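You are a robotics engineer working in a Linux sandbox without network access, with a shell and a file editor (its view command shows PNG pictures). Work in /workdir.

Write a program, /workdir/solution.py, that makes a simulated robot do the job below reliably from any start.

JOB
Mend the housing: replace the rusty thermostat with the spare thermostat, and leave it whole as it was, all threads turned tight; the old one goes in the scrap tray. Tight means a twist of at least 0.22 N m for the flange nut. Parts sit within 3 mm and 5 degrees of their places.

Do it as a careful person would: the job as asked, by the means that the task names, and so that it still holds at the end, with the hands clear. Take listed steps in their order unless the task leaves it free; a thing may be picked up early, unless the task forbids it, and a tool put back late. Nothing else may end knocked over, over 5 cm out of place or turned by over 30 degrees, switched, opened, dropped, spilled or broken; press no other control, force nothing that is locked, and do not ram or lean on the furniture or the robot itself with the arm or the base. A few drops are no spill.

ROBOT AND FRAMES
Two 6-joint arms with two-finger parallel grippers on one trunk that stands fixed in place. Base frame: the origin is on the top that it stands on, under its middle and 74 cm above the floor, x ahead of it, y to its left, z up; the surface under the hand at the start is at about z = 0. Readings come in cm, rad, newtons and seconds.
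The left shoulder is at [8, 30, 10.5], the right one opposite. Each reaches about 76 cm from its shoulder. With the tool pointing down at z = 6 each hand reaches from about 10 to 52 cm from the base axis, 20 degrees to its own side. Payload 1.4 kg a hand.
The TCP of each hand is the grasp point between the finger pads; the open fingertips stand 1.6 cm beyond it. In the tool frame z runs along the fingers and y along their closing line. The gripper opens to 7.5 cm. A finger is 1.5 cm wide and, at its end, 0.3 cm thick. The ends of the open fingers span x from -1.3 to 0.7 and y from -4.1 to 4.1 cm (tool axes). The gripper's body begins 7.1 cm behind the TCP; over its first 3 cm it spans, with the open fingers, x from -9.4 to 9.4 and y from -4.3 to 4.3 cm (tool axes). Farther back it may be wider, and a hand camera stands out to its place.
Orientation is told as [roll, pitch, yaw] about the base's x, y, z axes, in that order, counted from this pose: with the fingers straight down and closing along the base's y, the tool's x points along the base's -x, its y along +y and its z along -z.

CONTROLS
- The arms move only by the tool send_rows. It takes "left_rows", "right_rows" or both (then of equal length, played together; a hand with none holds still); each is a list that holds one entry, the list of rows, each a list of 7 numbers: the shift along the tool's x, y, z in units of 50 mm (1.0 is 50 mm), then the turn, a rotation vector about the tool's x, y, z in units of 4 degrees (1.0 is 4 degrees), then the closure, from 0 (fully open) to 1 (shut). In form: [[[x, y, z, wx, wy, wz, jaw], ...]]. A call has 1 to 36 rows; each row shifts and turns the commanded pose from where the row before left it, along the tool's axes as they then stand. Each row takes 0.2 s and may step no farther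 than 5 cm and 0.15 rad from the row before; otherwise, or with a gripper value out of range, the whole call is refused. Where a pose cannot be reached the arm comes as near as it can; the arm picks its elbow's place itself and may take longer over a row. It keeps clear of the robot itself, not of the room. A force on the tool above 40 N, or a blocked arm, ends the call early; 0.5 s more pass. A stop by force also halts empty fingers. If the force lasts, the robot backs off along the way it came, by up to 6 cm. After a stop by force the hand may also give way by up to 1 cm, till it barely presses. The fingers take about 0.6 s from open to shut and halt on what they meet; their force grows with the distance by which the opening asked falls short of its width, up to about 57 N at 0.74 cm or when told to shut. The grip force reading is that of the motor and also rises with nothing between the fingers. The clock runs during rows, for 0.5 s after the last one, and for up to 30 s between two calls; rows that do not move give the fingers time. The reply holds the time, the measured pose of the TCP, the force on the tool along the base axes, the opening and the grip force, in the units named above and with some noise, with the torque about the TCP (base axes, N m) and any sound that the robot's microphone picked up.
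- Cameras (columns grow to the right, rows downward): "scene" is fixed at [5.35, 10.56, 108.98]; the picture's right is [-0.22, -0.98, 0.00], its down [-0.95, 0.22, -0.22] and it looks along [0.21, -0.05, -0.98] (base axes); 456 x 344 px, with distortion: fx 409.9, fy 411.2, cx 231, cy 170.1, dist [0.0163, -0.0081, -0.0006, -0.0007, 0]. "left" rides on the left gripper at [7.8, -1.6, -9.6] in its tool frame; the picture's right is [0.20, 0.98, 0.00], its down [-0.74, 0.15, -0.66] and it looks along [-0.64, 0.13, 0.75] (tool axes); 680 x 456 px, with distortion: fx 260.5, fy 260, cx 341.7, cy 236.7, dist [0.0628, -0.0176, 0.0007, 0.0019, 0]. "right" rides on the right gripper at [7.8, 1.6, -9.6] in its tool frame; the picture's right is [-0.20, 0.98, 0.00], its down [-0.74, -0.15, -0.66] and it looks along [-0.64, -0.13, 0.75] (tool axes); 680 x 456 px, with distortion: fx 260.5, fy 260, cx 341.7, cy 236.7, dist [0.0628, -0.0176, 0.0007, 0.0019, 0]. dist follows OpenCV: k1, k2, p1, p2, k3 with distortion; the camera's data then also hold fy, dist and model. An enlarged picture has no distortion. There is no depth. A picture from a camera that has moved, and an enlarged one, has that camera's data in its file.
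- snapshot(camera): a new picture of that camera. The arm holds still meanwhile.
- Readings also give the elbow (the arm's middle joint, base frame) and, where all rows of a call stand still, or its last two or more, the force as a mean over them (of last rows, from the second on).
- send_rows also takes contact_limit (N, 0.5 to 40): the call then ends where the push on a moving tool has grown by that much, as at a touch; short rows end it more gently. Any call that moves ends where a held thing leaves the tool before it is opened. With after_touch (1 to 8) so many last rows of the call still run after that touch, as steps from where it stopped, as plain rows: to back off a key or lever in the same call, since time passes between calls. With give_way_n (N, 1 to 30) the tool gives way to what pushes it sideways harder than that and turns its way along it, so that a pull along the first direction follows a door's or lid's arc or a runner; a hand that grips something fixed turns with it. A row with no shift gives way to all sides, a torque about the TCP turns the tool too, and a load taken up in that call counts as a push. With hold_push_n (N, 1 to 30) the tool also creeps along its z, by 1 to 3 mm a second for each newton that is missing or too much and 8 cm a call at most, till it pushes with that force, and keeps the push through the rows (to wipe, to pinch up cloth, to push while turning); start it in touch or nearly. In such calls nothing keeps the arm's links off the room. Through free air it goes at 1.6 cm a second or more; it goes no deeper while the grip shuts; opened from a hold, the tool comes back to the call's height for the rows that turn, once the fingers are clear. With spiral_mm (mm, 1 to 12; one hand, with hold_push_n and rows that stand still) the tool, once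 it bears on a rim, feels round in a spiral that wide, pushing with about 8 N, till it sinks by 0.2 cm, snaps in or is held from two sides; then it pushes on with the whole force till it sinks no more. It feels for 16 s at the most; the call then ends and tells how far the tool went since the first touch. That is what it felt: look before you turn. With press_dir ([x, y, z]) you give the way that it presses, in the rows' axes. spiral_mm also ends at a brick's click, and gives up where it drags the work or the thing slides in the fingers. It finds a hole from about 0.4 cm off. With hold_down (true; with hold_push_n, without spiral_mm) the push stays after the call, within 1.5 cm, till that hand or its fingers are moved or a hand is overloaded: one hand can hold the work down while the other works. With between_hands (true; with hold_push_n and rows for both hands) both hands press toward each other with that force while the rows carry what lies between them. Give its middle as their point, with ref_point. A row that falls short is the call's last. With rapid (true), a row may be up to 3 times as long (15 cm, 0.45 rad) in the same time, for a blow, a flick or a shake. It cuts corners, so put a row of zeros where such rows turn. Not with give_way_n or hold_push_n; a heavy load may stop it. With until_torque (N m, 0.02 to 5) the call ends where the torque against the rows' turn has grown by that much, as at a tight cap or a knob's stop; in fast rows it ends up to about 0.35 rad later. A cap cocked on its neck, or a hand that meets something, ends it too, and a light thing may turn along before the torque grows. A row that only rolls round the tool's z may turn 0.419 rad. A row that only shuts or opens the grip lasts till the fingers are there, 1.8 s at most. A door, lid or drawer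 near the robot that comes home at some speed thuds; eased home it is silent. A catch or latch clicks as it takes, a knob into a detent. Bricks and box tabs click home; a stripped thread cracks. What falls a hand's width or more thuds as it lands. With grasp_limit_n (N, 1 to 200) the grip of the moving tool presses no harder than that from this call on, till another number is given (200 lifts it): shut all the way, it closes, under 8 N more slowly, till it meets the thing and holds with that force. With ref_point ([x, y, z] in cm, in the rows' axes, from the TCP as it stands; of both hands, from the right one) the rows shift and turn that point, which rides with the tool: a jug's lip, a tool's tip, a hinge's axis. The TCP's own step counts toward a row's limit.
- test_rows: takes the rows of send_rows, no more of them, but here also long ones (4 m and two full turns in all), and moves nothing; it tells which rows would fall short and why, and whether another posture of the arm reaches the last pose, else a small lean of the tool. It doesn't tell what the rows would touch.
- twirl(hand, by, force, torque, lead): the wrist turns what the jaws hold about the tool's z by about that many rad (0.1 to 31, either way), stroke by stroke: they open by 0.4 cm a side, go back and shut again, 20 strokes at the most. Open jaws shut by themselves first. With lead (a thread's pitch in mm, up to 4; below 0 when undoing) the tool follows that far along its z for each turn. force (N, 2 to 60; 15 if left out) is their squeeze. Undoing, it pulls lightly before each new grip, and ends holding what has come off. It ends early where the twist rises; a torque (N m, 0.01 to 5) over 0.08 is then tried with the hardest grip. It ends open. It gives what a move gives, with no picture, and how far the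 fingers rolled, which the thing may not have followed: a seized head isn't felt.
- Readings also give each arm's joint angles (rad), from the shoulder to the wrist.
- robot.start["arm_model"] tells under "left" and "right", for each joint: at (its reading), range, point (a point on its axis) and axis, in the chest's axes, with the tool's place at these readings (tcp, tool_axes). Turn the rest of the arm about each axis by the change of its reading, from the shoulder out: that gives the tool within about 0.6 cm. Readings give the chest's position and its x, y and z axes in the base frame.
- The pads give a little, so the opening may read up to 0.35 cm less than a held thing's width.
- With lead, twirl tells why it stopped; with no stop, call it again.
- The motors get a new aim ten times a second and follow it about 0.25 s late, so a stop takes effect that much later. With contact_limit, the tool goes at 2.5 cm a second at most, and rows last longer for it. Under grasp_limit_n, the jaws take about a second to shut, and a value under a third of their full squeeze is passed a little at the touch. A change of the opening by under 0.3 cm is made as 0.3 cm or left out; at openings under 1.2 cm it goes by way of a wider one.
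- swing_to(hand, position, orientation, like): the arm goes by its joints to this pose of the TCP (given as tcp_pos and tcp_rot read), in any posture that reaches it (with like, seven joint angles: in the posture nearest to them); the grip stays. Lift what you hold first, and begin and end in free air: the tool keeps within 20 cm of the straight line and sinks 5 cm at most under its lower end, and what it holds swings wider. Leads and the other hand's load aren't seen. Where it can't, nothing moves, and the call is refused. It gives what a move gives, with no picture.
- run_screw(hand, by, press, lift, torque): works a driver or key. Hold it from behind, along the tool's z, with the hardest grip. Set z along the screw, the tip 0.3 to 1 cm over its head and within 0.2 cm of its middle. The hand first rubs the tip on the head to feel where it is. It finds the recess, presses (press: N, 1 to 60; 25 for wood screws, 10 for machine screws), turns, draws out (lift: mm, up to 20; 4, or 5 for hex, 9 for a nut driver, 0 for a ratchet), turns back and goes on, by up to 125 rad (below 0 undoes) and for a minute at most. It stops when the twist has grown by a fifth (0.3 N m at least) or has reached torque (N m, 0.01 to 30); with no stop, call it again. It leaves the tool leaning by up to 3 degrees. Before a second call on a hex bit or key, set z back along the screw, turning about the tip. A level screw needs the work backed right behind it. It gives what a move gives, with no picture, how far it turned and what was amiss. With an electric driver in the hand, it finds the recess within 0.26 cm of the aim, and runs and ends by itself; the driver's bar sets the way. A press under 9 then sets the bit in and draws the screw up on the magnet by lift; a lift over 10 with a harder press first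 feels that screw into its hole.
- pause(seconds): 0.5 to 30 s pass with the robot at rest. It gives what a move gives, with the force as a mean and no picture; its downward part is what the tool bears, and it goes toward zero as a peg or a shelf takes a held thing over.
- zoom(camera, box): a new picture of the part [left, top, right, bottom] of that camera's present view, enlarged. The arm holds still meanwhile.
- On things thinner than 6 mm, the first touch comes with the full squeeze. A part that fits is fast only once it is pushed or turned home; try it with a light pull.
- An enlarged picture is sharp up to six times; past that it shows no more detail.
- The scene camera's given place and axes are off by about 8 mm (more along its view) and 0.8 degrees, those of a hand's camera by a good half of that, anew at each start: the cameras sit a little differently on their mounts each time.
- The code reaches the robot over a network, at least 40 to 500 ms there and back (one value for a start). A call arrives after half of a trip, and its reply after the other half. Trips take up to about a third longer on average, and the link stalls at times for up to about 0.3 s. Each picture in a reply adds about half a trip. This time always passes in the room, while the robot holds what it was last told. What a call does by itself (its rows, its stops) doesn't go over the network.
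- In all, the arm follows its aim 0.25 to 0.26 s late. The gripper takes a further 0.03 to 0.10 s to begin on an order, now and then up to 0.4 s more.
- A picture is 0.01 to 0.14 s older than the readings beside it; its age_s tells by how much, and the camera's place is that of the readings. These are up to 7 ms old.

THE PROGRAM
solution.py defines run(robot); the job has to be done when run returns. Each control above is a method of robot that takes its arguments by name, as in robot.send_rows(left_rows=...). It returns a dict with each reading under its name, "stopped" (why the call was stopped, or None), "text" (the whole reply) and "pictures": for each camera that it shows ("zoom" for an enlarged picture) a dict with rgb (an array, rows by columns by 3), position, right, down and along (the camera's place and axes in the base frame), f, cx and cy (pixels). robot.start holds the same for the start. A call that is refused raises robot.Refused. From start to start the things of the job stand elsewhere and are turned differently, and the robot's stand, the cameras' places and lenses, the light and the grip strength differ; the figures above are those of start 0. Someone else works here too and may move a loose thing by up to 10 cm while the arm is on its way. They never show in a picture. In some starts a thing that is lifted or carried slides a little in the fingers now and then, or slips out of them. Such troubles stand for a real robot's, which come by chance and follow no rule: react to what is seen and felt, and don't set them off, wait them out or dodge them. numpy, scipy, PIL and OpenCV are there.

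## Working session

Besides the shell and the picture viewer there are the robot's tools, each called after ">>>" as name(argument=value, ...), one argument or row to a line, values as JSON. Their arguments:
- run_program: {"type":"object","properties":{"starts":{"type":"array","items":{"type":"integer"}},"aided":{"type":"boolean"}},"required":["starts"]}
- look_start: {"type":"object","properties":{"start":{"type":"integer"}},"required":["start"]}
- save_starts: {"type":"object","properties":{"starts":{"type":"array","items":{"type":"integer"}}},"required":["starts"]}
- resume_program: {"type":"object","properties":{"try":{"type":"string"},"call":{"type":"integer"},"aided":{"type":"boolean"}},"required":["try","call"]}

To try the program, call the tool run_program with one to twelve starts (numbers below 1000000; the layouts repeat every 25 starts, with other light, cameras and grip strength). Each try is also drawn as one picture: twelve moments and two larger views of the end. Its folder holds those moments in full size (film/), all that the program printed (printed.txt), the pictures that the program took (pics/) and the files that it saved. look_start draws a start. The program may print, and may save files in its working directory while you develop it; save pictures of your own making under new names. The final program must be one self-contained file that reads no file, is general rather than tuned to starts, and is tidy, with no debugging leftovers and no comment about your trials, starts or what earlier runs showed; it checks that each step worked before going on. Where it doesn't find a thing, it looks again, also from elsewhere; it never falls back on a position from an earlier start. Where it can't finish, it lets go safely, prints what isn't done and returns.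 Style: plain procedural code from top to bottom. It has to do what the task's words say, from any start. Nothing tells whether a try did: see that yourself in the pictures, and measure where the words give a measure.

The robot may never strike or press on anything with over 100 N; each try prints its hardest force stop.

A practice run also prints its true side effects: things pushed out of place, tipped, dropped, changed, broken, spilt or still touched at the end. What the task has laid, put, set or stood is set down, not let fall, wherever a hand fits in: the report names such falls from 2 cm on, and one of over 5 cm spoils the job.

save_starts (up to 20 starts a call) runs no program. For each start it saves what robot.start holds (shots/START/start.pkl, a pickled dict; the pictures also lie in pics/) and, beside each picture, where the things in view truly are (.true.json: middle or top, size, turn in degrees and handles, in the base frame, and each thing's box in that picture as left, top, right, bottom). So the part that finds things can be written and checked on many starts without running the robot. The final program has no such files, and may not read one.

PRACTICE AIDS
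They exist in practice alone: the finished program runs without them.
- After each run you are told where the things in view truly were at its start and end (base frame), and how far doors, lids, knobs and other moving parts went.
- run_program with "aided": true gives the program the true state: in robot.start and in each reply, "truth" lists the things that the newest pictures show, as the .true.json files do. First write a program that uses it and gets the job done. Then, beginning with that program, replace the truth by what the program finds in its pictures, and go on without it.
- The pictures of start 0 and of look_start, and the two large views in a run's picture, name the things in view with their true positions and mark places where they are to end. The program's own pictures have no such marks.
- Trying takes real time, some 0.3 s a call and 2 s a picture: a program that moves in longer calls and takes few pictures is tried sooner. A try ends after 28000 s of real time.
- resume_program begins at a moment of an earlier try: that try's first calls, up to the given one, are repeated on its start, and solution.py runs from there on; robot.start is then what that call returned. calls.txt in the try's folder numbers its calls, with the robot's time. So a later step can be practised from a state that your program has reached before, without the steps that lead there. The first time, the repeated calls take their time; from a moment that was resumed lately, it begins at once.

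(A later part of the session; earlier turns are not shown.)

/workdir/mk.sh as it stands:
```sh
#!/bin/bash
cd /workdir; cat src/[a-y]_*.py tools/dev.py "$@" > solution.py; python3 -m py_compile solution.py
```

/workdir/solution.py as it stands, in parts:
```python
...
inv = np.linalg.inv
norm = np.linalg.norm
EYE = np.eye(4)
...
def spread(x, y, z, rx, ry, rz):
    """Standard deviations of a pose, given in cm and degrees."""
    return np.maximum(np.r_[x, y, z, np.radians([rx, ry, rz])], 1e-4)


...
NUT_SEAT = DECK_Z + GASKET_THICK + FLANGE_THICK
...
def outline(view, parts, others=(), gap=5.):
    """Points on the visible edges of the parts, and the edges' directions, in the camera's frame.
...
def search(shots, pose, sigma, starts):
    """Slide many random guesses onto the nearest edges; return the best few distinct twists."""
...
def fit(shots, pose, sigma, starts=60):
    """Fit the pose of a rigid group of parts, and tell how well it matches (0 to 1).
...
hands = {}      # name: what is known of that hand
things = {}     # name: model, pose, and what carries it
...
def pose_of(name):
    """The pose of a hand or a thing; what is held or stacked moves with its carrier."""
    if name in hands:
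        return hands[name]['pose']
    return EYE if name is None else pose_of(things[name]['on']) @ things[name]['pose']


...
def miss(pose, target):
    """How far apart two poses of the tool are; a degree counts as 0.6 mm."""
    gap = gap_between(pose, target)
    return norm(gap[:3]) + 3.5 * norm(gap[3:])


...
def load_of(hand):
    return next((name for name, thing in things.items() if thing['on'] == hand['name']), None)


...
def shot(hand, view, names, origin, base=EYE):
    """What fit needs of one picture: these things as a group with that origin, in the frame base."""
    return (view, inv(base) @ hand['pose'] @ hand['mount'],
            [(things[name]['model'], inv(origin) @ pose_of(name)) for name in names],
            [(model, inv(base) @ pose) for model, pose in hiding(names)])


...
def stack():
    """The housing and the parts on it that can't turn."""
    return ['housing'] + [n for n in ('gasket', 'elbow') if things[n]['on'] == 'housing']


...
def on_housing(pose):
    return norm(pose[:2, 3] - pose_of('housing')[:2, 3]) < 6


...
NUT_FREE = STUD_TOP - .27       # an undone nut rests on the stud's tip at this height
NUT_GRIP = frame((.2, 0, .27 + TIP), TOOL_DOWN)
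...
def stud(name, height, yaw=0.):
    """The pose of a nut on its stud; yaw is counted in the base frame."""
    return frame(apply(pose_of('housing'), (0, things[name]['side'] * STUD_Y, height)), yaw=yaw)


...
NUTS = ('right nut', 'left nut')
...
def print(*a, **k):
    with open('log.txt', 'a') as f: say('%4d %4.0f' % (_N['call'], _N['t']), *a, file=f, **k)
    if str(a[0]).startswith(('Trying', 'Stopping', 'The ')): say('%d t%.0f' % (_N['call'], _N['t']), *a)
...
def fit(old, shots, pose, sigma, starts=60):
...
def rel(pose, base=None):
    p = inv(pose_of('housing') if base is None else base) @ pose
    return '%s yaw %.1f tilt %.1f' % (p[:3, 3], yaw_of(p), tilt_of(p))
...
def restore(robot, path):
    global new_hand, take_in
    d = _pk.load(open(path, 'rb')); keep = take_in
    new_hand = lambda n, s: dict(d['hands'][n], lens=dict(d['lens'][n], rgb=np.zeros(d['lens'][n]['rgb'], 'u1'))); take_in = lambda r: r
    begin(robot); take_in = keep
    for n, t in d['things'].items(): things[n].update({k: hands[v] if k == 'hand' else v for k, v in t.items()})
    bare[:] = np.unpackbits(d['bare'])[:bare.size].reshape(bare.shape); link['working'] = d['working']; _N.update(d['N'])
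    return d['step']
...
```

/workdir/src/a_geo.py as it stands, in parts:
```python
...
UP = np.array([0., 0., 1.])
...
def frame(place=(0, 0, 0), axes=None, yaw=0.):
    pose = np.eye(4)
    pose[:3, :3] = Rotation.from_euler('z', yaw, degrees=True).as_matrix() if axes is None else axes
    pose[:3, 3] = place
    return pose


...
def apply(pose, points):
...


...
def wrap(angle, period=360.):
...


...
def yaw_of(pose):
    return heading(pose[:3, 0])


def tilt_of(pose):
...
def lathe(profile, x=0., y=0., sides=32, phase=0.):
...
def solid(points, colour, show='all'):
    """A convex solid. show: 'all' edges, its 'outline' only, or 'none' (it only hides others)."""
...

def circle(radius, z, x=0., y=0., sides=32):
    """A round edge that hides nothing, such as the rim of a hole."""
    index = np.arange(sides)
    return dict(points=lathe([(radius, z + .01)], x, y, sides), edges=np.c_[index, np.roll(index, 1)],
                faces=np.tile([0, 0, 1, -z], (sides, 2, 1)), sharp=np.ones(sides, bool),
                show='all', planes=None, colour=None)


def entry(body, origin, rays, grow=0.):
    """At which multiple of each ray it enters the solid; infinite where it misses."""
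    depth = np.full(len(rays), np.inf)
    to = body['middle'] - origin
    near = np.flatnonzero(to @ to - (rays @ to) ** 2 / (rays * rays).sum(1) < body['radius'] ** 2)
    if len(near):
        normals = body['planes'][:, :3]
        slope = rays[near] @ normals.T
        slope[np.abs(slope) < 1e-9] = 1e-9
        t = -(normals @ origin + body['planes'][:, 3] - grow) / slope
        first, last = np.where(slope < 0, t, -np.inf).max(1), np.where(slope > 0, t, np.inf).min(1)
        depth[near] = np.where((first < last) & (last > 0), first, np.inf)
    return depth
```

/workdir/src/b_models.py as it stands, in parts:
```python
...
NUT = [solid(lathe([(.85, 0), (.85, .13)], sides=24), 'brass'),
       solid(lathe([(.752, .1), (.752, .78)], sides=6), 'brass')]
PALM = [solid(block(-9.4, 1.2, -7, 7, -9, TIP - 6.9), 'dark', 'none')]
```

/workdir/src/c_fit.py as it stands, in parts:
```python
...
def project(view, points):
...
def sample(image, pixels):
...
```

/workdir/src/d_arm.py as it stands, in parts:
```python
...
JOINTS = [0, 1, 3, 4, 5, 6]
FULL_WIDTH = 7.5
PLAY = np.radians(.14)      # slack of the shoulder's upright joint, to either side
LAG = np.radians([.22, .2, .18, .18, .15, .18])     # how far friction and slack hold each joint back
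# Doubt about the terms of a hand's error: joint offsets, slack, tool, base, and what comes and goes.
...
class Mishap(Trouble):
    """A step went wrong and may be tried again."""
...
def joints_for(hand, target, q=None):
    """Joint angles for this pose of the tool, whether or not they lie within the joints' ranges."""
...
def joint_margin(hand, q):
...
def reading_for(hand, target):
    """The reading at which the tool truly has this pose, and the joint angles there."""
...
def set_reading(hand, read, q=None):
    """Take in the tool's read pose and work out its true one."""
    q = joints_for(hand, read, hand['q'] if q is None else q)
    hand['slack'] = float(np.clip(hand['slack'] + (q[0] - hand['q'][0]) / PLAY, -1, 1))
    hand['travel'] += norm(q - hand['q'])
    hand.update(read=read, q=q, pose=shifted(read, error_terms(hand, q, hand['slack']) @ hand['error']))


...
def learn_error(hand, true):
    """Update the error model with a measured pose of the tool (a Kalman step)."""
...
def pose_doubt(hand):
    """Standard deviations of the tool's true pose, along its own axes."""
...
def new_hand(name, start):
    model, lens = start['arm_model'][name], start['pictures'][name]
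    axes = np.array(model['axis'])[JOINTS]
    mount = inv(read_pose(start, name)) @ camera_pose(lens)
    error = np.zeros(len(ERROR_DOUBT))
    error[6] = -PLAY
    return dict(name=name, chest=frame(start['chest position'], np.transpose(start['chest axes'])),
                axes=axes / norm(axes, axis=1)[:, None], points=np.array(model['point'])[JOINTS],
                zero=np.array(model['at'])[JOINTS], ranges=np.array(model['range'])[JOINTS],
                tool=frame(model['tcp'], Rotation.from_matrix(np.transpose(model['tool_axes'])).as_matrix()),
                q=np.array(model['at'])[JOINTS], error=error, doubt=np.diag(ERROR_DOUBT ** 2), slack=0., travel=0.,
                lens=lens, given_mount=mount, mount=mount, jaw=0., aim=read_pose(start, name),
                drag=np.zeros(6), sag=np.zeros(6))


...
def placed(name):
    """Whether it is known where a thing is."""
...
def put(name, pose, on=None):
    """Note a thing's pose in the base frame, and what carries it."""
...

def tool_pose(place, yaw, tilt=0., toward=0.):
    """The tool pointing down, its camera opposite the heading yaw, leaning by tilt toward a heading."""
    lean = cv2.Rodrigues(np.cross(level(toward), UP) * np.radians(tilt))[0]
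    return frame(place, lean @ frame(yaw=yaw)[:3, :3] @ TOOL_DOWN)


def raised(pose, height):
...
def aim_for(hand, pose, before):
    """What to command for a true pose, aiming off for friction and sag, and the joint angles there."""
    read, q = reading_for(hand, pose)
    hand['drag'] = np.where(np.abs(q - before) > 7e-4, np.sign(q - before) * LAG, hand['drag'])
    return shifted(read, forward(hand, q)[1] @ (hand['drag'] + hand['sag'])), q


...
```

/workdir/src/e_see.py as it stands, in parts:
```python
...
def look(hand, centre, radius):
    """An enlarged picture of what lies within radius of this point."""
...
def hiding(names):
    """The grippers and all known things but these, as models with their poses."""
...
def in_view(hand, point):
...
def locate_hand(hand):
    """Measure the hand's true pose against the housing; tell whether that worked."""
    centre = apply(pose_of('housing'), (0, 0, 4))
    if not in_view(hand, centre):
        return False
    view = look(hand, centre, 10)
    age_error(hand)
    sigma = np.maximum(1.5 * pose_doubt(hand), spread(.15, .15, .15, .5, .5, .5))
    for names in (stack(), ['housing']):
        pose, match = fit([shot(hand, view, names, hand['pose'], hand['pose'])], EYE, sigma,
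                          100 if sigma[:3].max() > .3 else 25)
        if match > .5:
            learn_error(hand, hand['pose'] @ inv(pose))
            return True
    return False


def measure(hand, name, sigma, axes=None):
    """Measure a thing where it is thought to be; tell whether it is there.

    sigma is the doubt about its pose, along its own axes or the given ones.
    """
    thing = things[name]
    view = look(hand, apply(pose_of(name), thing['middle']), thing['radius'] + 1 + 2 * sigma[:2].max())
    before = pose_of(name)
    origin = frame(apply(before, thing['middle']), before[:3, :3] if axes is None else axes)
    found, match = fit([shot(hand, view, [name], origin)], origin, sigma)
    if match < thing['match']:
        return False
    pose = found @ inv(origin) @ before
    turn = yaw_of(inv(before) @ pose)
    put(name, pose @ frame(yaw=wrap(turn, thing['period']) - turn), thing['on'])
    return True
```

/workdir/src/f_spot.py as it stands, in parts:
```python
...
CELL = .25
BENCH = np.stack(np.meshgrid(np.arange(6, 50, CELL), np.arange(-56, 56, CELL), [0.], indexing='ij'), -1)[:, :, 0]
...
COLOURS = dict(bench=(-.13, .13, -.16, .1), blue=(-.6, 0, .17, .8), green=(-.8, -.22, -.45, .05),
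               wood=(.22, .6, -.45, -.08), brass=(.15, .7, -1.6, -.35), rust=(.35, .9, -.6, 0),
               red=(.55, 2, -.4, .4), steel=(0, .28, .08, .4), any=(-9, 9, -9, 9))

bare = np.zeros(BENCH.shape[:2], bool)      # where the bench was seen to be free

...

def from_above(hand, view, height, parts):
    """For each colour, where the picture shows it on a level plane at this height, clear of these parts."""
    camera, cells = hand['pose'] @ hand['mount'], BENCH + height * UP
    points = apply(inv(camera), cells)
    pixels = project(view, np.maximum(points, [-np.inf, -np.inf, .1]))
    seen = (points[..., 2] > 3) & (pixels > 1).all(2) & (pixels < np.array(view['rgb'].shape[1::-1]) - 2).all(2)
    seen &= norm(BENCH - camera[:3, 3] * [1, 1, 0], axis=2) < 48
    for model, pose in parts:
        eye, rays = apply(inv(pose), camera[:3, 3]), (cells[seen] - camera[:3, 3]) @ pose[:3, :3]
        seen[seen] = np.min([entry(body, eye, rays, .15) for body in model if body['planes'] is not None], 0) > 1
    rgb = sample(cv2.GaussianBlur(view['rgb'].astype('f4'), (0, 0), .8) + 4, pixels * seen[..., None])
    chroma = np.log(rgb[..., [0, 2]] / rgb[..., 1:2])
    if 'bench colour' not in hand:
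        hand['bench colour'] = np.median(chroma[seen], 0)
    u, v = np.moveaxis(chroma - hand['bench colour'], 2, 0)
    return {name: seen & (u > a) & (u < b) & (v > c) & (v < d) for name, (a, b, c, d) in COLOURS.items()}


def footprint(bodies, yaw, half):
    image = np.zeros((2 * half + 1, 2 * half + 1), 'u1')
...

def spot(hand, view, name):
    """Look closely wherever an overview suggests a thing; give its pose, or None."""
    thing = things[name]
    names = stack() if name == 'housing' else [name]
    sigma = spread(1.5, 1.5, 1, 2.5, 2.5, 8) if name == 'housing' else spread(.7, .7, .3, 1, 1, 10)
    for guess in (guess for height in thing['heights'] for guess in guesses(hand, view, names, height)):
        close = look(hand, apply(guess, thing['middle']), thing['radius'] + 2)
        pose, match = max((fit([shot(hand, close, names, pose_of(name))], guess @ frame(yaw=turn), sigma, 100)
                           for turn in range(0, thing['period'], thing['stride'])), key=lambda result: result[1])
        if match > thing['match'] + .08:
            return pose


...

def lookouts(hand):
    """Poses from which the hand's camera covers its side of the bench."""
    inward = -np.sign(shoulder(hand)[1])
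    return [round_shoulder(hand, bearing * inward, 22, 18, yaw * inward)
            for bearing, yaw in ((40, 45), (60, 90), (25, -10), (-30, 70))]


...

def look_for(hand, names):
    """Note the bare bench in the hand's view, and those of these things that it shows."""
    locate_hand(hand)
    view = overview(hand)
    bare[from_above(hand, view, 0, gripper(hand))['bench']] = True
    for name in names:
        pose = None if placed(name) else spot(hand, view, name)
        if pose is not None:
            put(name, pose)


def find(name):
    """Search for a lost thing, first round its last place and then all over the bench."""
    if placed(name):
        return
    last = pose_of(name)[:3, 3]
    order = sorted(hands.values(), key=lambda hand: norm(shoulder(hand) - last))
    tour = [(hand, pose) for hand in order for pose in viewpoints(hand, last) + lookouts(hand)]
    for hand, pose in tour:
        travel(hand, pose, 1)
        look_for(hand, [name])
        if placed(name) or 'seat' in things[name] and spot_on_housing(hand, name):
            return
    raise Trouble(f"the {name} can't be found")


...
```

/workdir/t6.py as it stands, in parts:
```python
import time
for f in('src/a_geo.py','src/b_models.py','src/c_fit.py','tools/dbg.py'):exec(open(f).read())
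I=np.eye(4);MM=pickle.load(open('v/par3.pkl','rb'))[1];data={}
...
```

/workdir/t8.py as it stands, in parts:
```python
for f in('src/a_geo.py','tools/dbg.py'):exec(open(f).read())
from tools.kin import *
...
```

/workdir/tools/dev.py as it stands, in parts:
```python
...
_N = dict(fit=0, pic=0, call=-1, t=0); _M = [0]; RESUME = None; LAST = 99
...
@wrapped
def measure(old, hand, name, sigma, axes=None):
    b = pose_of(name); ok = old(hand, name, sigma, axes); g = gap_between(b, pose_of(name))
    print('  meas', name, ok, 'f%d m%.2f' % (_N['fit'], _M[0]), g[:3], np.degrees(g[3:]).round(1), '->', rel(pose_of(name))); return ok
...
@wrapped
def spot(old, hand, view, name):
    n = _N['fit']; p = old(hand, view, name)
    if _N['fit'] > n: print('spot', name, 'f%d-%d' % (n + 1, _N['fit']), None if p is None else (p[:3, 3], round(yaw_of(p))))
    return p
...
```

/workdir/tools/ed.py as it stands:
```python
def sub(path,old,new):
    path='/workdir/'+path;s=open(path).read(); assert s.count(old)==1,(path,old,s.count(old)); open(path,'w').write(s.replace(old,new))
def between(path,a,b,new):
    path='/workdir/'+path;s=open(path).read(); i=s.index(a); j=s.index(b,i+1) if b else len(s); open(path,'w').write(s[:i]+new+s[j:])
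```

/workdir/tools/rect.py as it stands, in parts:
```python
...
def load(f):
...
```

```bash
cd /tmp && cat > t3.py <<'E'
import types,pickle,sys
exec(open('/workdir/solution.py').read()); print=say
import glob
def loadp(f):
    d=pickle.load(open(f,'rb'))
    for n,h in d['hands'].items(): hands[n].update(h)
    for n,t in d['things'].items(): things[n].update({k: hands[v] if k=='hand' else v for k,v in t.items()})
    return hands[d['hand']], dict(d['view'],rgb=cv2.imdecode(d['png'],1))
for run in ('130','132','127'):
    R='/workdir/runs/025_start'+run
    restore(types.SimpleNamespace(start=None), sorted(glob.glob(R+'/s*.pkl'))[-1])
    ps=sorted(glob.glob(R+'/p[0-9]*.pkl'))
    print(run)
    for a,b in zip(ps[-75:],ps[-74:]):
        h,v=loadp(a)
        if things['elbow']['on']!='housing' or load_of(h) or h['pose'][2,3]>10.7 or not on_housing(h['pose']): continue
        h2,v2=loadp(b); 
        if v2['f']<v['f']*2 or miss(h2['read'],loadp(a)[0]['read'])>.05: continue
        name=min(NUTS,key=lambda n:norm(pose_of(n)[:3,3]-h['pose'][:3,3]))
        out=[]
        for names in (stack(),['housing']):
            h,v=loadp(a)
            pose,m=fit([shot(h,v,names,h['pose'],h['pose'])],EYE,spread(.15,.15,.15,.5,.5,.5),25)
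            h['pose']=h['pose']@inv(pose)
            if len(names)==1:
                e,me=fit([shot(h,v,['elbow'],pose_of('elbow'))],pose_of('elbow'),spread(.15,.15,.05,.3,.3,1.5),25); ee='elbow %s m%.2f (was %s)'%(rel(e),me,things['elbow']['pose'][:3,3])
            n,mn=fit([shot(h,v2,[name],pose_of(name))],pose_of(name),spread(.2,.2,.2,1,1,15))
            out.append('m%.2f %s'%(m,rel(n)[:20]))
        print(a[-8:-4],*out,ee,sep=' | ')
E
mkdir -p /tmp/w && cd /tmp/w && python3 ../t3.py
```

```text
130
p190 | m0.73 [0.   4.23 8.46] yaw | m0.77 [-0.04  4.3   8.44]  | elbow [ 0.02 -0.04  6.96] yaw -0.1 tilt 0.0 m0.77 (was [ 0.05 -0.11  6.95])
p192 | m0.74 [0.01 4.23 8.33] yaw | m0.77 [-0.04  4.31  8.32]  | elbow [ 0.01 -0.04  6.96] yaw -0.1 tilt 0.0 m0.77 (was [ 0.05 -0.11  6.95])
p194 | m0.74 [0.   4.23 8.21] yaw | m0.76 [-0.04  4.3   8.19]  | elbow [ 0.02 -0.04  6.95] yaw -0.1 tilt 0.0 m0.77 (was [ 0.05 -0.11  6.95])
p196 | m0.74 [-0.    4.23  8.08]  | m0.77 [-0.04  4.3   8.06]  | elbow [ 0.02 -0.04  6.95] yaw -0.1 tilt 0.0 m0.78 (was [ 0.05 -0.11  6.95])
p198 | m0.73 [-0.    4.23  7.96]  | m0.78 [-0.04  4.29  7.94]  | elbow [ 0.02 -0.05  6.95] yaw -0.1 tilt 0.0 m0.76 (was [ 0.05 -0.11  6.95])
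p200 | m0.72 [-0.    4.23  7.93]  | m0.76 [-0.04  4.3   7.91]  | elbow [-0.02 -0.04  6.97] yaw -0.6 tilt 0.0 m0.75 (was [ 0.05 -0.11  6.95])
p215 | m0.62 [ 0.12 -4.41  8.4 ]  | m0.77 [-0.   -4.29  8.41]  | elbow [-0.02  0.01  6.94] yaw -1.1 tilt 0.0 m0.79 (was [ 0.05 -0.11  6.95])
p217 | m0.62 [ 0.11 -4.45  8.27]  | m0.78 [ 0.01 -4.29  8.28]  | elbow [-0.02  0.04  6.95] yaw -0.8 tilt 0.0 m0.80 (was [ 0.05 -0.11  6.95])
p219 | m0.60 [ 0.11 -4.46  8.14]  | m0.81 [ 0.01 -4.29  8.16]  | elbow [-0.03  0.06  6.95] yaw -0.6 tilt 0.0 m0.81 (was [ 0.05 -0.11  6.95])
p221 | m0.59 [ 0.1  -4.48  8.03]  | m0.78 [ 0.01 -4.29  8.02]  | elbow [-0.04  0.07  6.95] yaw -0.5 tilt 0.0 m0.82 (was [ 0.05 -0.11  6.95])
p223 | m0.59 [ 0.1  -4.47  7.89]  | m0.79 [-0.   -4.29  7.9 ]  | elbow [-0.04  0.06  6.94] yaw -0.5 tilt 0.0 m0.81 (was [ 0.05 -0.11  6.95])
p225 | m0.54 [ 0.11 -4.45  7.83]  | m0.76 [-0.   -4.29  7.86]  | elbow [-0.1   0.06  6.94] yaw 0.2 tilt 0.0 m0.82 (was [ 0.05 -0.11  6.95])
p228 | m0.59 [0.07 4.12 7.99] yaw | m0.76 [-0.04  4.3   7.89]  | elbow [-0.1   0.08  6.93] yaw -0.0 tilt 0.0 m0.76 (was [ 0.05 -0.11  6.95])
p230 | m0.59 [0.08 4.12 7.98] yaw | m0.79 [-0.03  4.3   7.89]  | elbow [-0.1   0.08  6.95] yaw -0.1 tilt 0.0 m0.76 (was [ 0.05 -0.11  6.95])
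p237 | m0.58 [0.07 4.12 7.97] yaw | m0.75 [-0.04  4.3   7.89]  | elbow [-0.1   0.08  6.94] yaw 0.0 tilt 0.0 m0.75 (was [ 0.05 -0.11  6.95])
p239 | m0.61 [0.08 4.12 7.98] yaw | m0.79 [-0.04  4.3   7.9 ]  | elbow [-0.1   0.08  6.95] yaw -0.1 tilt 0.0 m0.77 (was [ 0.05 -0.11  6.95])
p246 | m0.58 [0.07 4.12 7.97] yaw | m0.77 [-0.04  4.3   7.89]  | elbow [-0.1   0.08  6.94] yaw -0.1 tilt 0.0 m0.75 (was [ 0.05 -0.11  6.95])
p248 | m0.58 [0.06 4.12 7.98] yaw | m0.78 [-0.04  4.3   7.9 ]  | elbow [-0.1   0.08  6.94] yaw -0.1 tilt 0.0 m0.74 (was [ 0.05 -0.11  6.95])
p255 | m0.58 [0.06 4.12 7.98] yaw | m0.77 [-0.04  4.29  7.9 ]  | elbow [-0.1   0.08  6.94] yaw -0.1 tilt 0.0 m0.75 (was [ 0.05 -0.11  6.95])
p257 | m0.59 [0.06 4.12 7.98] yaw | m0.80 [-0.04  4.3   7.9 ]  | elbow [-0.1   0.08  6.94] yaw -0.1 tilt 0.0 m0.77 (was [ 0.05 -0.11  6.95])
p261 | m0.56 [ 0.12 -4.46  7.81]  | m0.78 [ 0.   -4.3   7.87]  | elbow [-0.09  0.06  6.95] yaw 0.2 tilt 0.0 m0.83 (was [ 0.05 -0.11  6.95])
p263 | m0.55 [ 0.11 -4.47  7.82]  | m0.79 [-0.   -4.29  7.87]  | elbow [-0.09  0.06  6.94] yaw 0.2 tilt 0.0 m0.83 (was [ 0.05 -0.11  6.95])
132
p182 | m0.75 [-0.    4.27  8.46]  | m0.77 [-0.04  4.3   8.45]  | elbow [-0.08 -0.04  6.97] yaw 0.1 tilt 0.0 m0.79 (was [-0.04 -0.05  6.96])
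p186 | m0.74 [-0.01  4.28  8.21]  | m0.76 [-0.04  4.3   8.19]  | elbow [-0.08 -0.04  6.96] yaw 0.0 tilt 0.0 m0.79 (was [-0.04 -0.05  6.96])
p188 | m0.74 [-0.01  4.28  8.09]  | m0.77 [-0.04  4.3   8.06]  | elbow [-0.08 -0.05  6.96] yaw 0.0 tilt 0.0 m0.79 (was [-0.04 -0.05  6.96])
p192 | m0.73 [-0.    4.28  7.92]  | m0.75 [-0.04  4.3   7.89]  | elbow [-0.1  -0.04  6.95] yaw -0.3 tilt 0.0 m0.81 (was [-0.04 -0.05  6.96])
p209 | m0.75 [ 0.07 -4.4   8.36]  | m0.77 [ 0.03 -4.32  8.4 ]  | elbow [-0.07  0.03  6.97] yaw -0.1 tilt 0.0 m0.79 (was [-0.04 -0.05  6.96])
p211 | m0.74 [ 0.03 -4.41  8.21]  | m0.81 [ 0.03 -4.3   8.27]  | elbow [-0.02  0.07  6.96] yaw -0.1 tilt 0.0 m0.80 (was [-0.04 -0.05  6.96])
p213 | m0.73 [ 0.02 -4.4   8.09]  | m0.80 [ 0.01 -4.29  8.15]  | elbow [-0.03  0.07  6.96] yaw -0.1 tilt 0.0 m0.80 (was [-0.04 -0.05  6.96])
p215 | m0.74 [ 0.02 -4.4   7.97]  | m0.81 [ 0.01 -4.29  8.02]  | elbow [-0.03  0.07  6.96] yaw -0.1 tilt 0.0 m0.81 (was [-0.04 -0.05  6.96])
p217 | m0.74 [ 0.04 -4.36  7.85]  | m0.80 [ 0.01 -4.3   7.9 ]  | elbow [-0.07  0.03  6.96] yaw -0.2 tilt 0.0 m0.79 (was [-0.04 -0.05  6.96])
p219 | m0.71 [ 0.05 -4.4   7.79]  | m0.82 [ 0.01 -4.3   7.86]  | elbow [-0.04  0.06  6.96] yaw -0.4 tilt 0.0 m0.80 (was [-0.04 -0.05  6.96])
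p224 | m0.67 [-0.08  4.18  7.93]  | m0.78 [-0.05  4.3   7.9 ]  | elbow [-0.05  0.08  6.96] yaw -0.8 tilt 0.0 m0.80 (was [-0.04 -0.05  6.96])
p227 | m0.69 [ 0.05 -4.4   7.79]  | m0.80 [ 0.   -4.3   7.87]  | elbow [-0.04  0.06  6.96] yaw -0.5 tilt 0.0 m0.79 (was [-0.04 -0.05  6.96])
p229 | m0.72 [ 0.04 -4.42  7.79]  | m0.80 [ 0.01 -4.3   7.86]  | elbow [-0.03  0.07  6.96] yaw -0.1 tilt 0.0 m0.81 (was [-0.04 -0.05  6.96])
127
p186 | m0.75 [-0.02  4.29  8.46]  | m0.80 [-0.05  4.3   8.47]  | elbow [0.03 0.03 6.96] yaw -0.1 tilt 0.4 m0.80 (was [0.07 0.02 6.95])
p190 | m0.75 [-0.02  4.29  8.21]  | m0.80 [-0.05  4.29  8.22]  | elbow [0.03 0.03 6.96] yaw -0.2 tilt 0.4 m0.81 (was [0.07 0.02 6.95])
p192 | m0.75 [-0.02  4.29  8.08]  | m0.81 [-0.05  4.29  8.09]  | elbow [0.03 0.03 6.95] yaw -0.2 tilt 0.4 m0.80 (was [0.07 0.02 6.95])
p194 | m0.75 [-0.02  4.29  7.97]  | m0.81 [-0.06  4.29  7.97]  | elbow [0.03 0.03 6.96] yaw -0.2 tilt 0.4 m0.78 (was [0.07 0.02 6.95])
p196 | m0.70 [-0.01  4.29  7.93]  | m0.79 [-0.05  4.3   7.93]  | elbow [0.01 0.03 6.95] yaw -0.4 tilt 0.4 m0.75 (was [0.07 0.02 6.95])
p215 | m0.75 [ 0.04 -4.28  8.29]  | m0.84 [-0.01 -4.29  8.28]  | elbow [0.02 0.01 6.95] yaw -0.3 tilt 0.4 m0.83 (was [0.07 0.02 6.95])
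p217 | m0.76 [ 0.04 -4.28  8.17]  | m0.82 [-0.01 -4.29  8.17]  | elbow [0.02 0.01 6.95] yaw -0.4 tilt 0.4 m0.82 (was [0.07 0.02 6.95])
p219 | m0.75 [ 0.04 -4.28  8.05]  | m0.83 [-0.01 -4.29  8.05]  | elbow [0.02 0.01 6.95] yaw -0.3 tilt 0.4 m0.82 (was [0.07 0.02 6.95])
p221 | m0.76 [ 0.04 -4.28  7.93]  | m0.80 [-0.01 -4.29  7.92]  | elbow [0.02 0.01 6.94] yaw -0.3 tilt 0.4 m0.81 (was [0.07 0.02 6.95])
p223 | m0.73 [ 0.05 -4.29  7.87]  | m0.80 [-0.01 -4.29  7.89]  | elbow [0.01 0.03 6.95] yaw -0.5 tilt 0.4 m0.82 (was [0.07 0.02 6.95])
p226 | m0.71 [-0.01  4.27  7.92]  | m0.80 [-0.05  4.3   7.92]  | elbow [-0.    0.06  6.96] yaw -0.6 tilt 0.4 m0.82 (was [0.07 0.02 6.95])
p228 | m0.72 [-0.01  4.28  7.92]  | m0.81 [-0.05  4.3   7.92]  | elbow [-0.    0.05  6.96] yaw -0.7 tilt 0.4 m0.80 (was [0.07 0.02 6.95])
p231 | m0.74 [ 0.05 -4.29  7.88]  | m0.81 [-0.01 -4.28  7.89]  | elbow [0.01 0.03 6.95] yaw -0.5 tilt 0.4 m0.82 (was [0.07 0.02 6.95])
p233 | m0.72 [ 0.05 -4.29  7.89]  | m0.77 [-0.01 -4.28  7.9 ]  | elbow [0.01 0.03 6.95] yaw -0.6 tilt 0.4 m0.81 (was [0.07 0.02 6.95])
```

```bash
cd /workdir && python3 - <<'E'
import re,glob,numpy as np
for f in sorted(glob.glob('runs/02[2-5]*/log.txt')):
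    held=False
    for l in open(f):
        if ' pick ' in l and 'CHECK' not in l: held=True
        if 'let_go' in l or 'turn to' in l or 'Trying' in l: held=False
        m=re.search(r'meas (.*) (True|False) f\d+ m([\d.]+) \[(.*?)\] \[(.*?)\]',l)
        if m and held and m[1] not in('tray','gasket rest'):
            a=np.array(m[4].split(),float);b=np.array(m[5].split(),float)
            if np.linalg.norm(a)>.15 or np.linalg.norm(b)>2.5 or m[2]=='False':print(f[5:17],l.strip()[:120])
E
cd /tmp/w && cat > ../t4.py <<'E'
import types,pickle,sys
exec(open('/workdir/solution.py').read()); print=say
import glob
R='/workdir/runs/025_start130'
restore(types.SimpleNamespace(start=None), sorted(glob.glob(R+'/s*.pkl'))[-1])
h=hands['right'];h['width']=2.4
for name in NUTS:
  for z in (NUT_SEAT,NUT_FREE+.9,NUT_FREE+2.5):
    o=[]
    for d in range(0,61,15):
        h['pose']=stud(name,z,things[name]['first']+d)@NUT_GRIP
        v=dict(h['lens'],f=260*3.,cx=340,cy=400,rgb=np.zeros((900,680,3)))
        _,cam,parts,others=shot(h,v,[name],EYE)
        o.append(len(outline(v,[(m,inv(cam)@p) for m,p in parts],[(m,inv(cam)@p) for m,p in others],3)[0]))
    print(name,things[name]['first'],round(z,1),o)
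E
python3 ../t4.py
```

```text
022_start109 501  652   meas spare thermostat True f104 m0.74 [-0.02  0.07 -0.27] [1.4 0.2 0.2] -> [-0.3   0.12  7.07] yaw 90.2 tilt 
022_start113 465  682   meas old thermostat True f93 m0.62 [0.1  0.06 0.21] [ 0.5 -0.2 -0. ] -> [-7.27 35.65  1.45] yaw 59.9 tilt 0.0
022_start119 451  633   meas gasket True f85 m0.76 [ 0.01 -0.01 -0.18] [ 0.2 -1.9  0.1] -> [ -7.94 -20.07   5.18] yaw -0.0 tilt 2.8
022_start119 485  677   meas old thermostat True f97 m0.68 [-0.08  0.07 -0.47] [ 1.   1.  -0.3] -> [-3.62 29.98  4.9 ] yaw -16.7 tilt
025_start125 502  929   meas old thermostat True f103 m0.66 [ 4.71 -1.33  0.04] [-1.4  2.3  5.3] -> [-8.98 30.47  0.67] yaw 72.8 tilt
025_start126 498  823   meas old thermostat True f103 m0.64 [-0.12 -0.2  -0.36] [ 0.3  0.3 -0.5] -> [-8.69 29.53  1.48] yaw -52.3 til
025_start128 488  758   meas old thermostat True f102 m0.60 [-0.13 -0.18 -0.34] [-2.7  2.  -0.3] -> [-6.56 37.56  4.97] yaw 67.8 tilt
025_start128 520  794   meas spare thermostat True f110 m0.75 [ 0.05  0.14 -0.32] [ 2.4 -0.8  0. ] -> [0.1  0.16 6.9 ] yaw 90.1 tilt 
025_start129 486  743   meas old thermostat True f100 m0.67 [-0.04 -0.02 -0.15] [-0.3  0.   0.8] -> [-3.72 31.62  5.02] yaw -54.7 til
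025_start129 490  748   meas old thermostat True f101 m0.65 [-0.01 -0.13 -0.1 ] [-0.   0.2 -0. ] -> [-3.84 31.61  1.5 ] yaw -54.6 til
025_start129 521  781   meas spare thermostat True f113 m0.77 [ 0.05  0.14 -0.56] [ 2.8 -0.6 -0.5] -> [-0.13  0.3   6.72] yaw 90.0 ti
025_start129 628  878   meas gasket True f149 m0.72 [-0.01 -0.    0.2 ] [-0.2  2.   0. ] -> [-0.07 -0.06  8.11] yaw -0.0 tilt 2.2
025_start132 496  771   meas old thermostat True f102 m0.58 [ 0.17 -0.06  0.02] [-0.1  0.   0.4] -> [-3.51 34.43  1.65] yaw -55.5 til
025_start132 533  814   meas spare thermostat True f110 m0.71 [ 0.01 -0.   -0.27] [ 0.3 -0.2 -0.2] -> [-0.05 -0.24  7.12] yaw 89.9 ti
025_start134 492  786   meas old thermostat True f104 m0.75 [-0.12 -0.14  0.04] [0.1 0.6 0.3] -> [-7.28 35.64  1.65] yaw -179.0 tilt 
025_start135 492  851   meas old thermostat True f101 m0.68 [ 0.    0.01 -0.24] [ 0.7 -0.4  0.1] -> [-19.06  28.14   5.12] yaw 63.2 t
025_start136 609  896   meas gasket True f154 m0.74 [ 0.01 -0.01 -0.3 ] [ 0.2 -3.2  0.2] -> [ 0.16 -0.04  9.49] yaw -0.1 tilt 3.5
right nut -94.59081204270113 7.8 [4, 55, 140, 164, 186]
right nut -94.59081204270113 9.5 [78, 100, 147, 169, 165]
right nut -94.59081204270113 11.1 [126, 133, 146, 151, 157]
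left nut 57.40918795729887 7.8 [241, 184, 137, 46, 32]
left nut 57.40918795729887 9.5 [222, 192, 174, 120, 109]
left nut 57.40918795729887 11.1 [208, 202, 179, 159, 170]
```

```bash
cd /workdir && cp -r src old/src3 && cat > /tmp/e1.py <<'E'
exec(open('/workdir/tools/ed.py').read())
# ---- arm guards
sub('src/d_arm.py', '''    q = joints_for(hand, read, hand['q'] if q is None else q)
''', '''    q = hand['q'] if q is None else q
    exact = joints_for(hand, read, q)
    q = exact if np.abs(exact - q).max() < .5 else q
''')
sub('src/d_arm.py', '''    axes = np.array(model['axis'])[JOINTS]
    mount''', '''    axes, points, zero, ranges = (np.array(model[key], float)[JOINTS] for key in ('axis', 'point', 'at', 'range'))
    upper_arm, forearm = np.diff(points[1:4], axis=0)
    ranges[2, 0] = zero[2] - np.arccos(upper_arm @ forearm / norm(upper_arm) / norm(forearm)) + LEAST_BEND
    mount''')
sub('src/d_arm.py', '''points=np.array(model['point'])[JOINTS],
                zero=np.array(model['at'])[JOINTS], ranges=np.array(model['range'])[JOINTS],
''', '''points=points, zero=zero, ranges=ranges,
''')
sub('src/d_arm.py', '''q=np.array(model['at'])[JOINTS], error''', '''q=zero, error''')
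sub('src/d_arm.py', '''FULL_WIDTH = 7.5
''', '''FULL_WIDTH = 7.5
LEAST_BEND = np.radians(22)     # an arm is never stretched straighter than this
''')
sub('src/d_arm.py', '''    read, q = reading_for(hand, pose)
    hand['drag']''', '''    read, q = reading_for(hand, pose)
    if joint_margin(hand, q) < -18:
        raise Mishap(f"the {hand['name']} hand can't reach that far")
    hand['drag']''')
sub('src/d_arm.py', '''def tool_pose(place,''', '''def heights_of(name, pose):
    """The heights of a thing's lowest and highest points at this pose."""
    heights = apply(pose, things[name]['points'])[:, 2]
    return heights.min(), heights.max()


def tool_pose(place,''')
# ---- seeing
between('src/e_see.py', "    for names in (stack(), ['housing']):", "def measure(", '''    pose, found = EYE, False
    for names in [stack()] + [['housing']] * (len(stack()) > 1):    # the parts on it help, but they have some play
        fitted, match = fit([shot(hand, view, names, hand['pose'], hand['pose'])], pose, sigma,
                            100 if sigma[:3].max() > .3 else 25)
        if match > .5:
            pose, found, sigma = fitted, True, least
    if found:
        learn_error(hand, hand['pose'] @ inv(pose))
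    return found


def fit_thing(hand, view, name, pose, sigma, axes=None, starts=60):
    """Fit a thing, beginning at a pose; sigma is the doubt about its middle, along its own axes or the given ones."""
    local = inv(pose) @ frame(apply(pose, things[name]['middle']), pose[:3, :3] if axes is None else axes)
    found, match = fit([shot(hand, view, [name], pose_of(name) @ local)], pose @ local, sigma, starts)
    return found @ inv(local), match


''')
sub('src/e_see.py', '''    sigma = np.maximum(1.5 * pose_doubt(hand), spread(.15, .15, .15, .5, .5, .5))
''', '''    least = spread(.15, .15, .15, .5, .5, .5)
    sigma = np.maximum(1.5 * pose_doubt(hand), least)
''')
between('src/e_see.py', "def measure(", None, '''def measure(hand, name, sigma, axes=None):
    """Measure a thing where it is thought to be; tell whether it is there."""
    thing, before = things[name], pose_of(name)
    view = look(hand, apply(before, thing['middle']), thing['radius'] + 1 + 2 * sigma[:2].max())
    pose, match = fit_thing(hand, view, name, before, sigma, axes)
    if match < thing['match']:
        return False
    turn = yaw_of(inv(before) @ pose)
    put(name, pose @ frame(yaw=wrap(turn, thing['period']) - turn), thing['on'])
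    return True
''')
# ---- searching
sub('src/f_spot.py', '''bare = np.zeros''', '''ORIENTATIONS = Rotation.from_quat(np.random.default_rng(0).normal(size=(900, 4))).as_matrix()

bare = np.zeros''')
sub('src/f_spot.py', '''def from_above(hand, view, height, parts):''', '''def colour_maps(hand, view, pixels, seen):
    """For each colour, which of these pixels show it."""
    rgb = sample(cv2.GaussianBlur(view['rgb'].astype('f4'), (0, 0), .8) + 4, pixels * seen[..., None])
    chroma = np.log(rgb[..., [0, 2]] / rgb[..., 1:2])
    if 'bench colour' not in hand:
        hand['bench colour'] = np.median(chroma[seen], 0)
    u, v = np.moveaxis(chroma - hand['bench colour'], 2, 0)
    return {name: seen & (u > a) & (u < b) & (v > c) & (v < d) for name, (a, b, c, d) in COLOURS.items()}


def coloured_like(bodies, maps):
    return np.any([maps[body['colour']] for body in bodies if body['colour']], 0).astype('f4')


def from_above(hand, view, height, parts):''')
between('src/f_spot.py', "    rgb = sample(cv2.GaussianBlur(view['rgb'].astype('f4'), (0, 0), .8) + 4, pixels * seen[..., None])\n    chroma = np.log(rgb[..., [0, 2]] / rgb[..., 1:2])\n    if 'bench colour' not in hand:\n        hand['bench colour'] = np.median(chroma[seen], 0)\n    u, v = np.moveaxis(chroma - hand['bench colour'], 2, 0)\n    return {name: seen & (u > a) & (u < b) & (v > c) & (v < d) for name, (a, b, c, d) in COLOURS.items()}\n\n\ndef footprint", "def lookouts", '''    return colour_maps(hand, view, pixels, seen)


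def silhouette(outlines, size):
    """A square picture of this size, filled within the hull of each set of pixels."""
    image = np.zeros((size, size), 'u1')
    for pixels in outlines:
        cv2.fillConvexPoly(image, cv2.convexHull((pixels + size // 2).round().astype('i4')), 1)
    return image


def guesses(hand, view, name, height, fallen=False):
    """Upright poses at this height where the picture shows the colour and shape of a thing's first solid.

    Of a thing that may have fallen, any of its colours will do.
    """
    thing = things[name]
    colour, top = thing['model'][0]['colour'], thing['model'][0]['points'][:, 2].max()
    bodies = [body for body in thing['model'] if body['colour'] == colour and body['points'][:, 2].min() < top]
    if fallen:
        bodies, top = thing['model'], thing['top'] / 2
    maps = from_above(hand, view, height + top, hiding(stack() if name == 'housing' else [name]))
    key, yaws, scores = coloured_like(bodies, maps), range(0, 180, 10), []
    for yaw in yaws:
        inside = silhouette([apply(frame(yaw=yaw), body['points'])[:, 1::-1] / CELL for body in bodies],
                            2 * int(thing['radius'] / CELL) + 13)
        around = cv2.dilate(inside, np.ones((9, 9))) - cv2.dilate(inside, np.ones((3, 3)))
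        scores.append((cv2.filter2D(key - maps['bench'], -1, inside.astype('f4'))
                       - cv2.filter2D(key, -1, around.astype('f4')) / 2) / inside.sum())
    best, turns, poses = np.max(scores, 0), np.argmax(scores, 0), []
    while len(poses) < 3 and best.max() > (0 if fallen else .12):
        cell = np.unravel_index(best.argmax(), best.shape)
        poses.append(frame(BENCH[cell] + height * UP, yaw=yaws[turns[cell]]))
        best[norm(BENCH - BENCH[cell], axis=2) < thing['radius'] + 1] = 0
    return poses


def tumbled(hand, view, name, place):
    """Poses of any orientation, lying near this place, whose silhouettes best cover a thing's colours in a picture."""
    thing, camera, step = things[name], hand['pose'] @ hand['mount'], 5
    pixels = np.dstack(np.meshgrid(*(np.arange(0, n, step) for n in view['rgb'].shape[1::-1])))
    maps = colour_maps(hand, view, pixels, np.ones(pixels.shape[:2], bool))
    key = coloured_like(thing['model'], maps)
    key -= (1 - key) * (.3 + .7 * (maps['bench'] | maps['blue']))
    options = []
    for axes in ORIENTATIONS:
        pose = frame(-axes @ thing['middle'], axes)
        middle = place - heights_of(name, pose)[0] * UP
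        seen = inv(camera) @ frame(middle) @ pose
        centre = project(view, apply(seen, thing['middle']))
        outlines = [(project(view, apply(seen, body['points'])) - centre) / step for body in thing['model']]
        shape = silhouette(outlines, 2 * int(min(np.abs(np.vstack(outlines)).max(), 150)) + 3)
        cover = cv2.filter2D(key, -1, shape.astype('f4'), borderType=cv2.BORDER_CONSTANT)
        pixel = pixels[np.unravel_index(cover.argmax(), cover.shape)]
        ray = camera[:3, :3] @ np.r_[(pixel - [view['cx'], view['cy']]) / view['f'], 1]
        options.append((cover.max() / shape.sum(), cover.max(),
                        frame(camera[:3, 3] + ray * (middle[2] - camera[2, 3]) / ray[2]) @ pose))
    return [pose for share, _, pose in sorted(options, key=lambda option: -option[1])[:24] if share > .15]


def best_pose(hand, view, name, upright, sigma, fallen):
    """A thing's pose in a close picture, or None: about one of these upright poses or, if it has fallen, any other."""
    names = stack() if name == 'housing' else [name]
    fits = [fit([shot(hand, view, names, pose_of(name))], pose @ frame(yaw=turn), sigma, 100)
            for pose in upright for turn in range(0, things[name]['period'], things[name]['stride'])]
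    for guess in tumbled(hand, view, name, upright[0][:3, 3]) if fallen else ():
        pose, match = fit_thing(hand, view, name, guess, spread(.3, .3, .4, 10, 10, 10))
        fits.append((pose, match - .04))
    pose, match = max(fits, key=lambda result: result[1])
    return pose if match > things[name]['match'] + .08 else None


def spot(hand, view, name, fallen=False):
    """Look closely wherever an overview suggests a thing; give its pose, or None."""
    thing = things[name]
    sigma = spread(1.5, 1.5, 1, 2.5, 2.5, 8) if name == 'housing' else spread(.7, .7, .3, 1, 1, 10)
    hints = [guess for height in thing['heights'] for guess in guesses(hand, view, name, height)]
    for guess in guesses(hand, view, name, 0, True) if fallen else ():
        if all(norm((guess - hint)[:2, 3]) > 1.5 for hint in hints):
            hints.append(guess)
    for guess in hints:
        close = look(hand, apply(guess, thing['middle']), thing['radius'] + 2)
        pose = best_pose(hand, close, name, [guess], sigma, fallen)
        if pose is not None:
            return pose


def spot_on_housing(hand, name):
    """Look for a thing in its seat, or caught askew above it; tell whether it is there."""
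    thing = things[name]
    seat = pose_of('housing') @ thing['seat']
    if in_view(hand, apply(seat, thing['middle'])):
        view = look(hand, apply(seat, thing['middle']), thing['radius'] + max(thing['rise'], 2.5))
        pose = best_pose(hand, view, name, [raised(seat, thing['rise'] * share) for share in (.5, 0, 1)],
                         spread(.3, .3, .5, 7, 7, 10), True)
        if pose is not None:
            put(name, pose, 'housing' if norm((pose - seat)[:2, 3]) < .6 and tilt_of(pose) < 25 else None)
    return placed(name)


''')
sub('src/f_spot.py', "def look_for(hand, names):", "def look_for(hand, names, fallen=False):")
sub('src/f_spot.py', "spot(hand, view, name)\n        if pose is not None:\n            put(name, pose)", "spot(hand, view, name, fallen)\n        if pose is not None:\n            put(name, pose)")
sub('src/f_spot.py', '''        look_for(hand, [name])
        if placed(name) or 'seat' in things[name] and spot_on_housing(hand, name):''', '''        look_for(hand, [name], part)
        if placed(name) or part and spot_on_housing(hand, name):''')
sub('src/f_spot.py', "    last = pose_of(name)[:3, 3]\n", "    last, part = pose_of(name)[:3, 3], 'seat' in things[name]\n")
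sub('src/b_models.py', "       solid(lathe([(.752, .1), (.752, .78)], sides=6), 'brass')]", "       solid(lathe([(.752, .1), (.752, .78)], sides=6), 'brass'), circle(.41, .78), circle(.41, 0, facing=-1)]")
between('src/a_geo.py', "def circle(", "def entry(", '''def circle(radius, z, facing=1):
    """A round edge that hides nothing, such as the rim of a hole, seen from above (1) or below (-1)."""
    index = np.arange(32)
    return dict(points=lathe([(radius, z + .01 * facing)]), edges=np.c_[index, np.roll(index, 1)],
                faces=np.tile([0, 0, facing, -z * facing], (32, 2, 1)), sharp=np.ones(32, bool),
                show='all', planes=None, colour=None)


''')
sub('tools/dev.py', '''def spot(old, hand, view, name):
    n = _N['fit']; p = old(hand, view, name)''', '''def spot(old, hand, view, name, *a):
    n = _N['fit']; p = old(hand, view, name, *a)''')
sub('tools/dev.py', "(p[:3, 3], round(yaw_of(p))))", "(p[:3, 3], round(yaw_of(p)), 'tilt', round(tilt_of(p))))")
E
python3 /tmp/e1.py && ./mk.sh && python3 tools/fm.py 3 025_start136:p201,p202,p205 && python3 - <<'E'
import cv2,pickle
d=pickle.load(open('/workdir/runs/025_start131/p067.pkl','rb'));print(d['view']['f'])
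E
```

```text
1493.8
```

```bash
cd /workdir && sed -i 's/circle(.41, .78), circle(.41, 0, facing=-1)/circle(.4, .78), circle(.4, 0, facing=-1)/' src/b_models.py && ./mk.sh && cat > tools/off.py <<'E'
import types,pickle,sys,glob,os,time
exec(open('/workdir/solution.py').read()); print=say
def loadp(f):
    d=pickle.load(open(f,'rb'))
    for n,h in d['hands'].items(): hands[n].update(h)
    for n,t in d['things'].items(): things[n].update({k: hands[v] if k=='hand' else v for k,v in t.items()})
    return hands[d['hand']], dict(d['view'],rgb=cv2.imdecode(d['png'],1))
def start_from(run,k=-1):
    R='/workdir/runs/'+run
    restore(types.SimpleNamespace(start=None), sorted(glob.glob(R+'/s[0-9]*.pkl'))[k]); return R
def overlay(hand,view,name,pose,text=''):
    im=(255*(view['rgb']/255.)**.75).astype('u1'); cam=hand['pose']@hand['mount']
    if pose is not None:
        P,_=outline(view,[(things[name]['model'],inv(cam)@pose)],[(m,inv(cam)@p) for m,p in hiding([name])],6)
        for u,v in project(view,P): cv2.circle(im,(int(u*16),int(v*16)),14,(255,0,0),-1,cv2.LINE_AA,4)
    cv2.putText(im,text,(4,30),0,.8,(255,255,0),2); return im[...,::-1]
def montage(ims,c=3):
    w=min(680,1400//c); ims=[cv2.resize(im,(w,w*456//680),interpolation=cv2.INTER_AREA) for im in ims]
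    while len(ims)%c: ims.append(ims[0]*0)
    cv2.imwrite('/workdir/v/a.png',np.vstack([np.hstack(ims[i:i+c]) for i in range(0,len(ims),c)]))
E
cd /tmp/w && cat > ../t5.py <<'E'
exec(open('/workdir/tools/off.py').read())
R=start_from('025_start136'); ims=[]; name='left nut'
for k in (202,206,210,214,218,225,229,233,237):
    h,v=loadp(R+'/p%03d.pkl'%(k-1)); g=guesses(h,v,name,0); g2=guesses(h,v,name,0,True)
    h,v=loadp(R+'/p%03d.pkl'%k); t=time.time(); n=_N['fit']
    p=best_pose(h,v,name,[g[0]],spread(.7,.7,.3,1,1,10),True)
    m=fit_thing(h,v,name,p,spread(.01,.01,.01,.1,.1,.1))[1] if p is not None else 0
    print(k,len(g),len(g2),None if p is None else (p[:3,3],p[:3,2],round(tilt_of(p)),np.round(heights_of(name,p),2)),'%.2f %.1fs'%(m,time.time()-t))
    ims.append(overlay(h,v,name,p,'%d m%.2f'%(k,m)))
montage(ims)
E
python3 ../t5.py
```

```text
202 1 3 (array([15.72, -7.42,  0.8 ]), array([ 0.54,  0.84, -0.02]), 91, array([-0.04,  1.65])) 0.64 6.9s
206 1 3 (array([15.62, -7.48,  1.11]), array([ 0.53,  0.84, -0.07]), 94, array([0.27, 1.95])) 0.66 7.2s
210 2 3 (array([15.75, -7.59,  0.96]), array([ 0.52,  0.85, -0.08]), 94, array([0.12, 1.8 ])) 0.63 7.2s
214 1 3 (array([15.76, -7.59,  1.06]), array([ 0.53,  0.85, -0.07]), 94, array([0.22, 1.9 ])) 0.63 7.0s
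218 3 3 (array([15.66, -7.6 ,  1.06]), array([ 0.53,  0.85, -0.07]), 94, array([0.22, 1.91])) 0.64 6.8s
225 1 3 (array([15.65, -7.81,  0.99]), array([ 0.53,  0.85, -0.07]), 94, array([0.15, 1.83])) 0.65 7.3s
229 1 3 (array([15.69, -7.51,  1.03]), array([ 0.53,  0.84, -0.07]), 94, array([0.19, 1.87])) 0.73 6.5s
233 1 3 (array([15.75, -7.3 ,  1.06]), array([ 0.53,  0.85, -0.07]), 94, array([0.22, 1.9 ])) 0.69 6.9s
237 2 3 (array([15.62, -7.52,  1.02]), array([ 0.54,  0.84, -0.08]), 95, array([0.18, 1.86])) 0.72 6.0s
```

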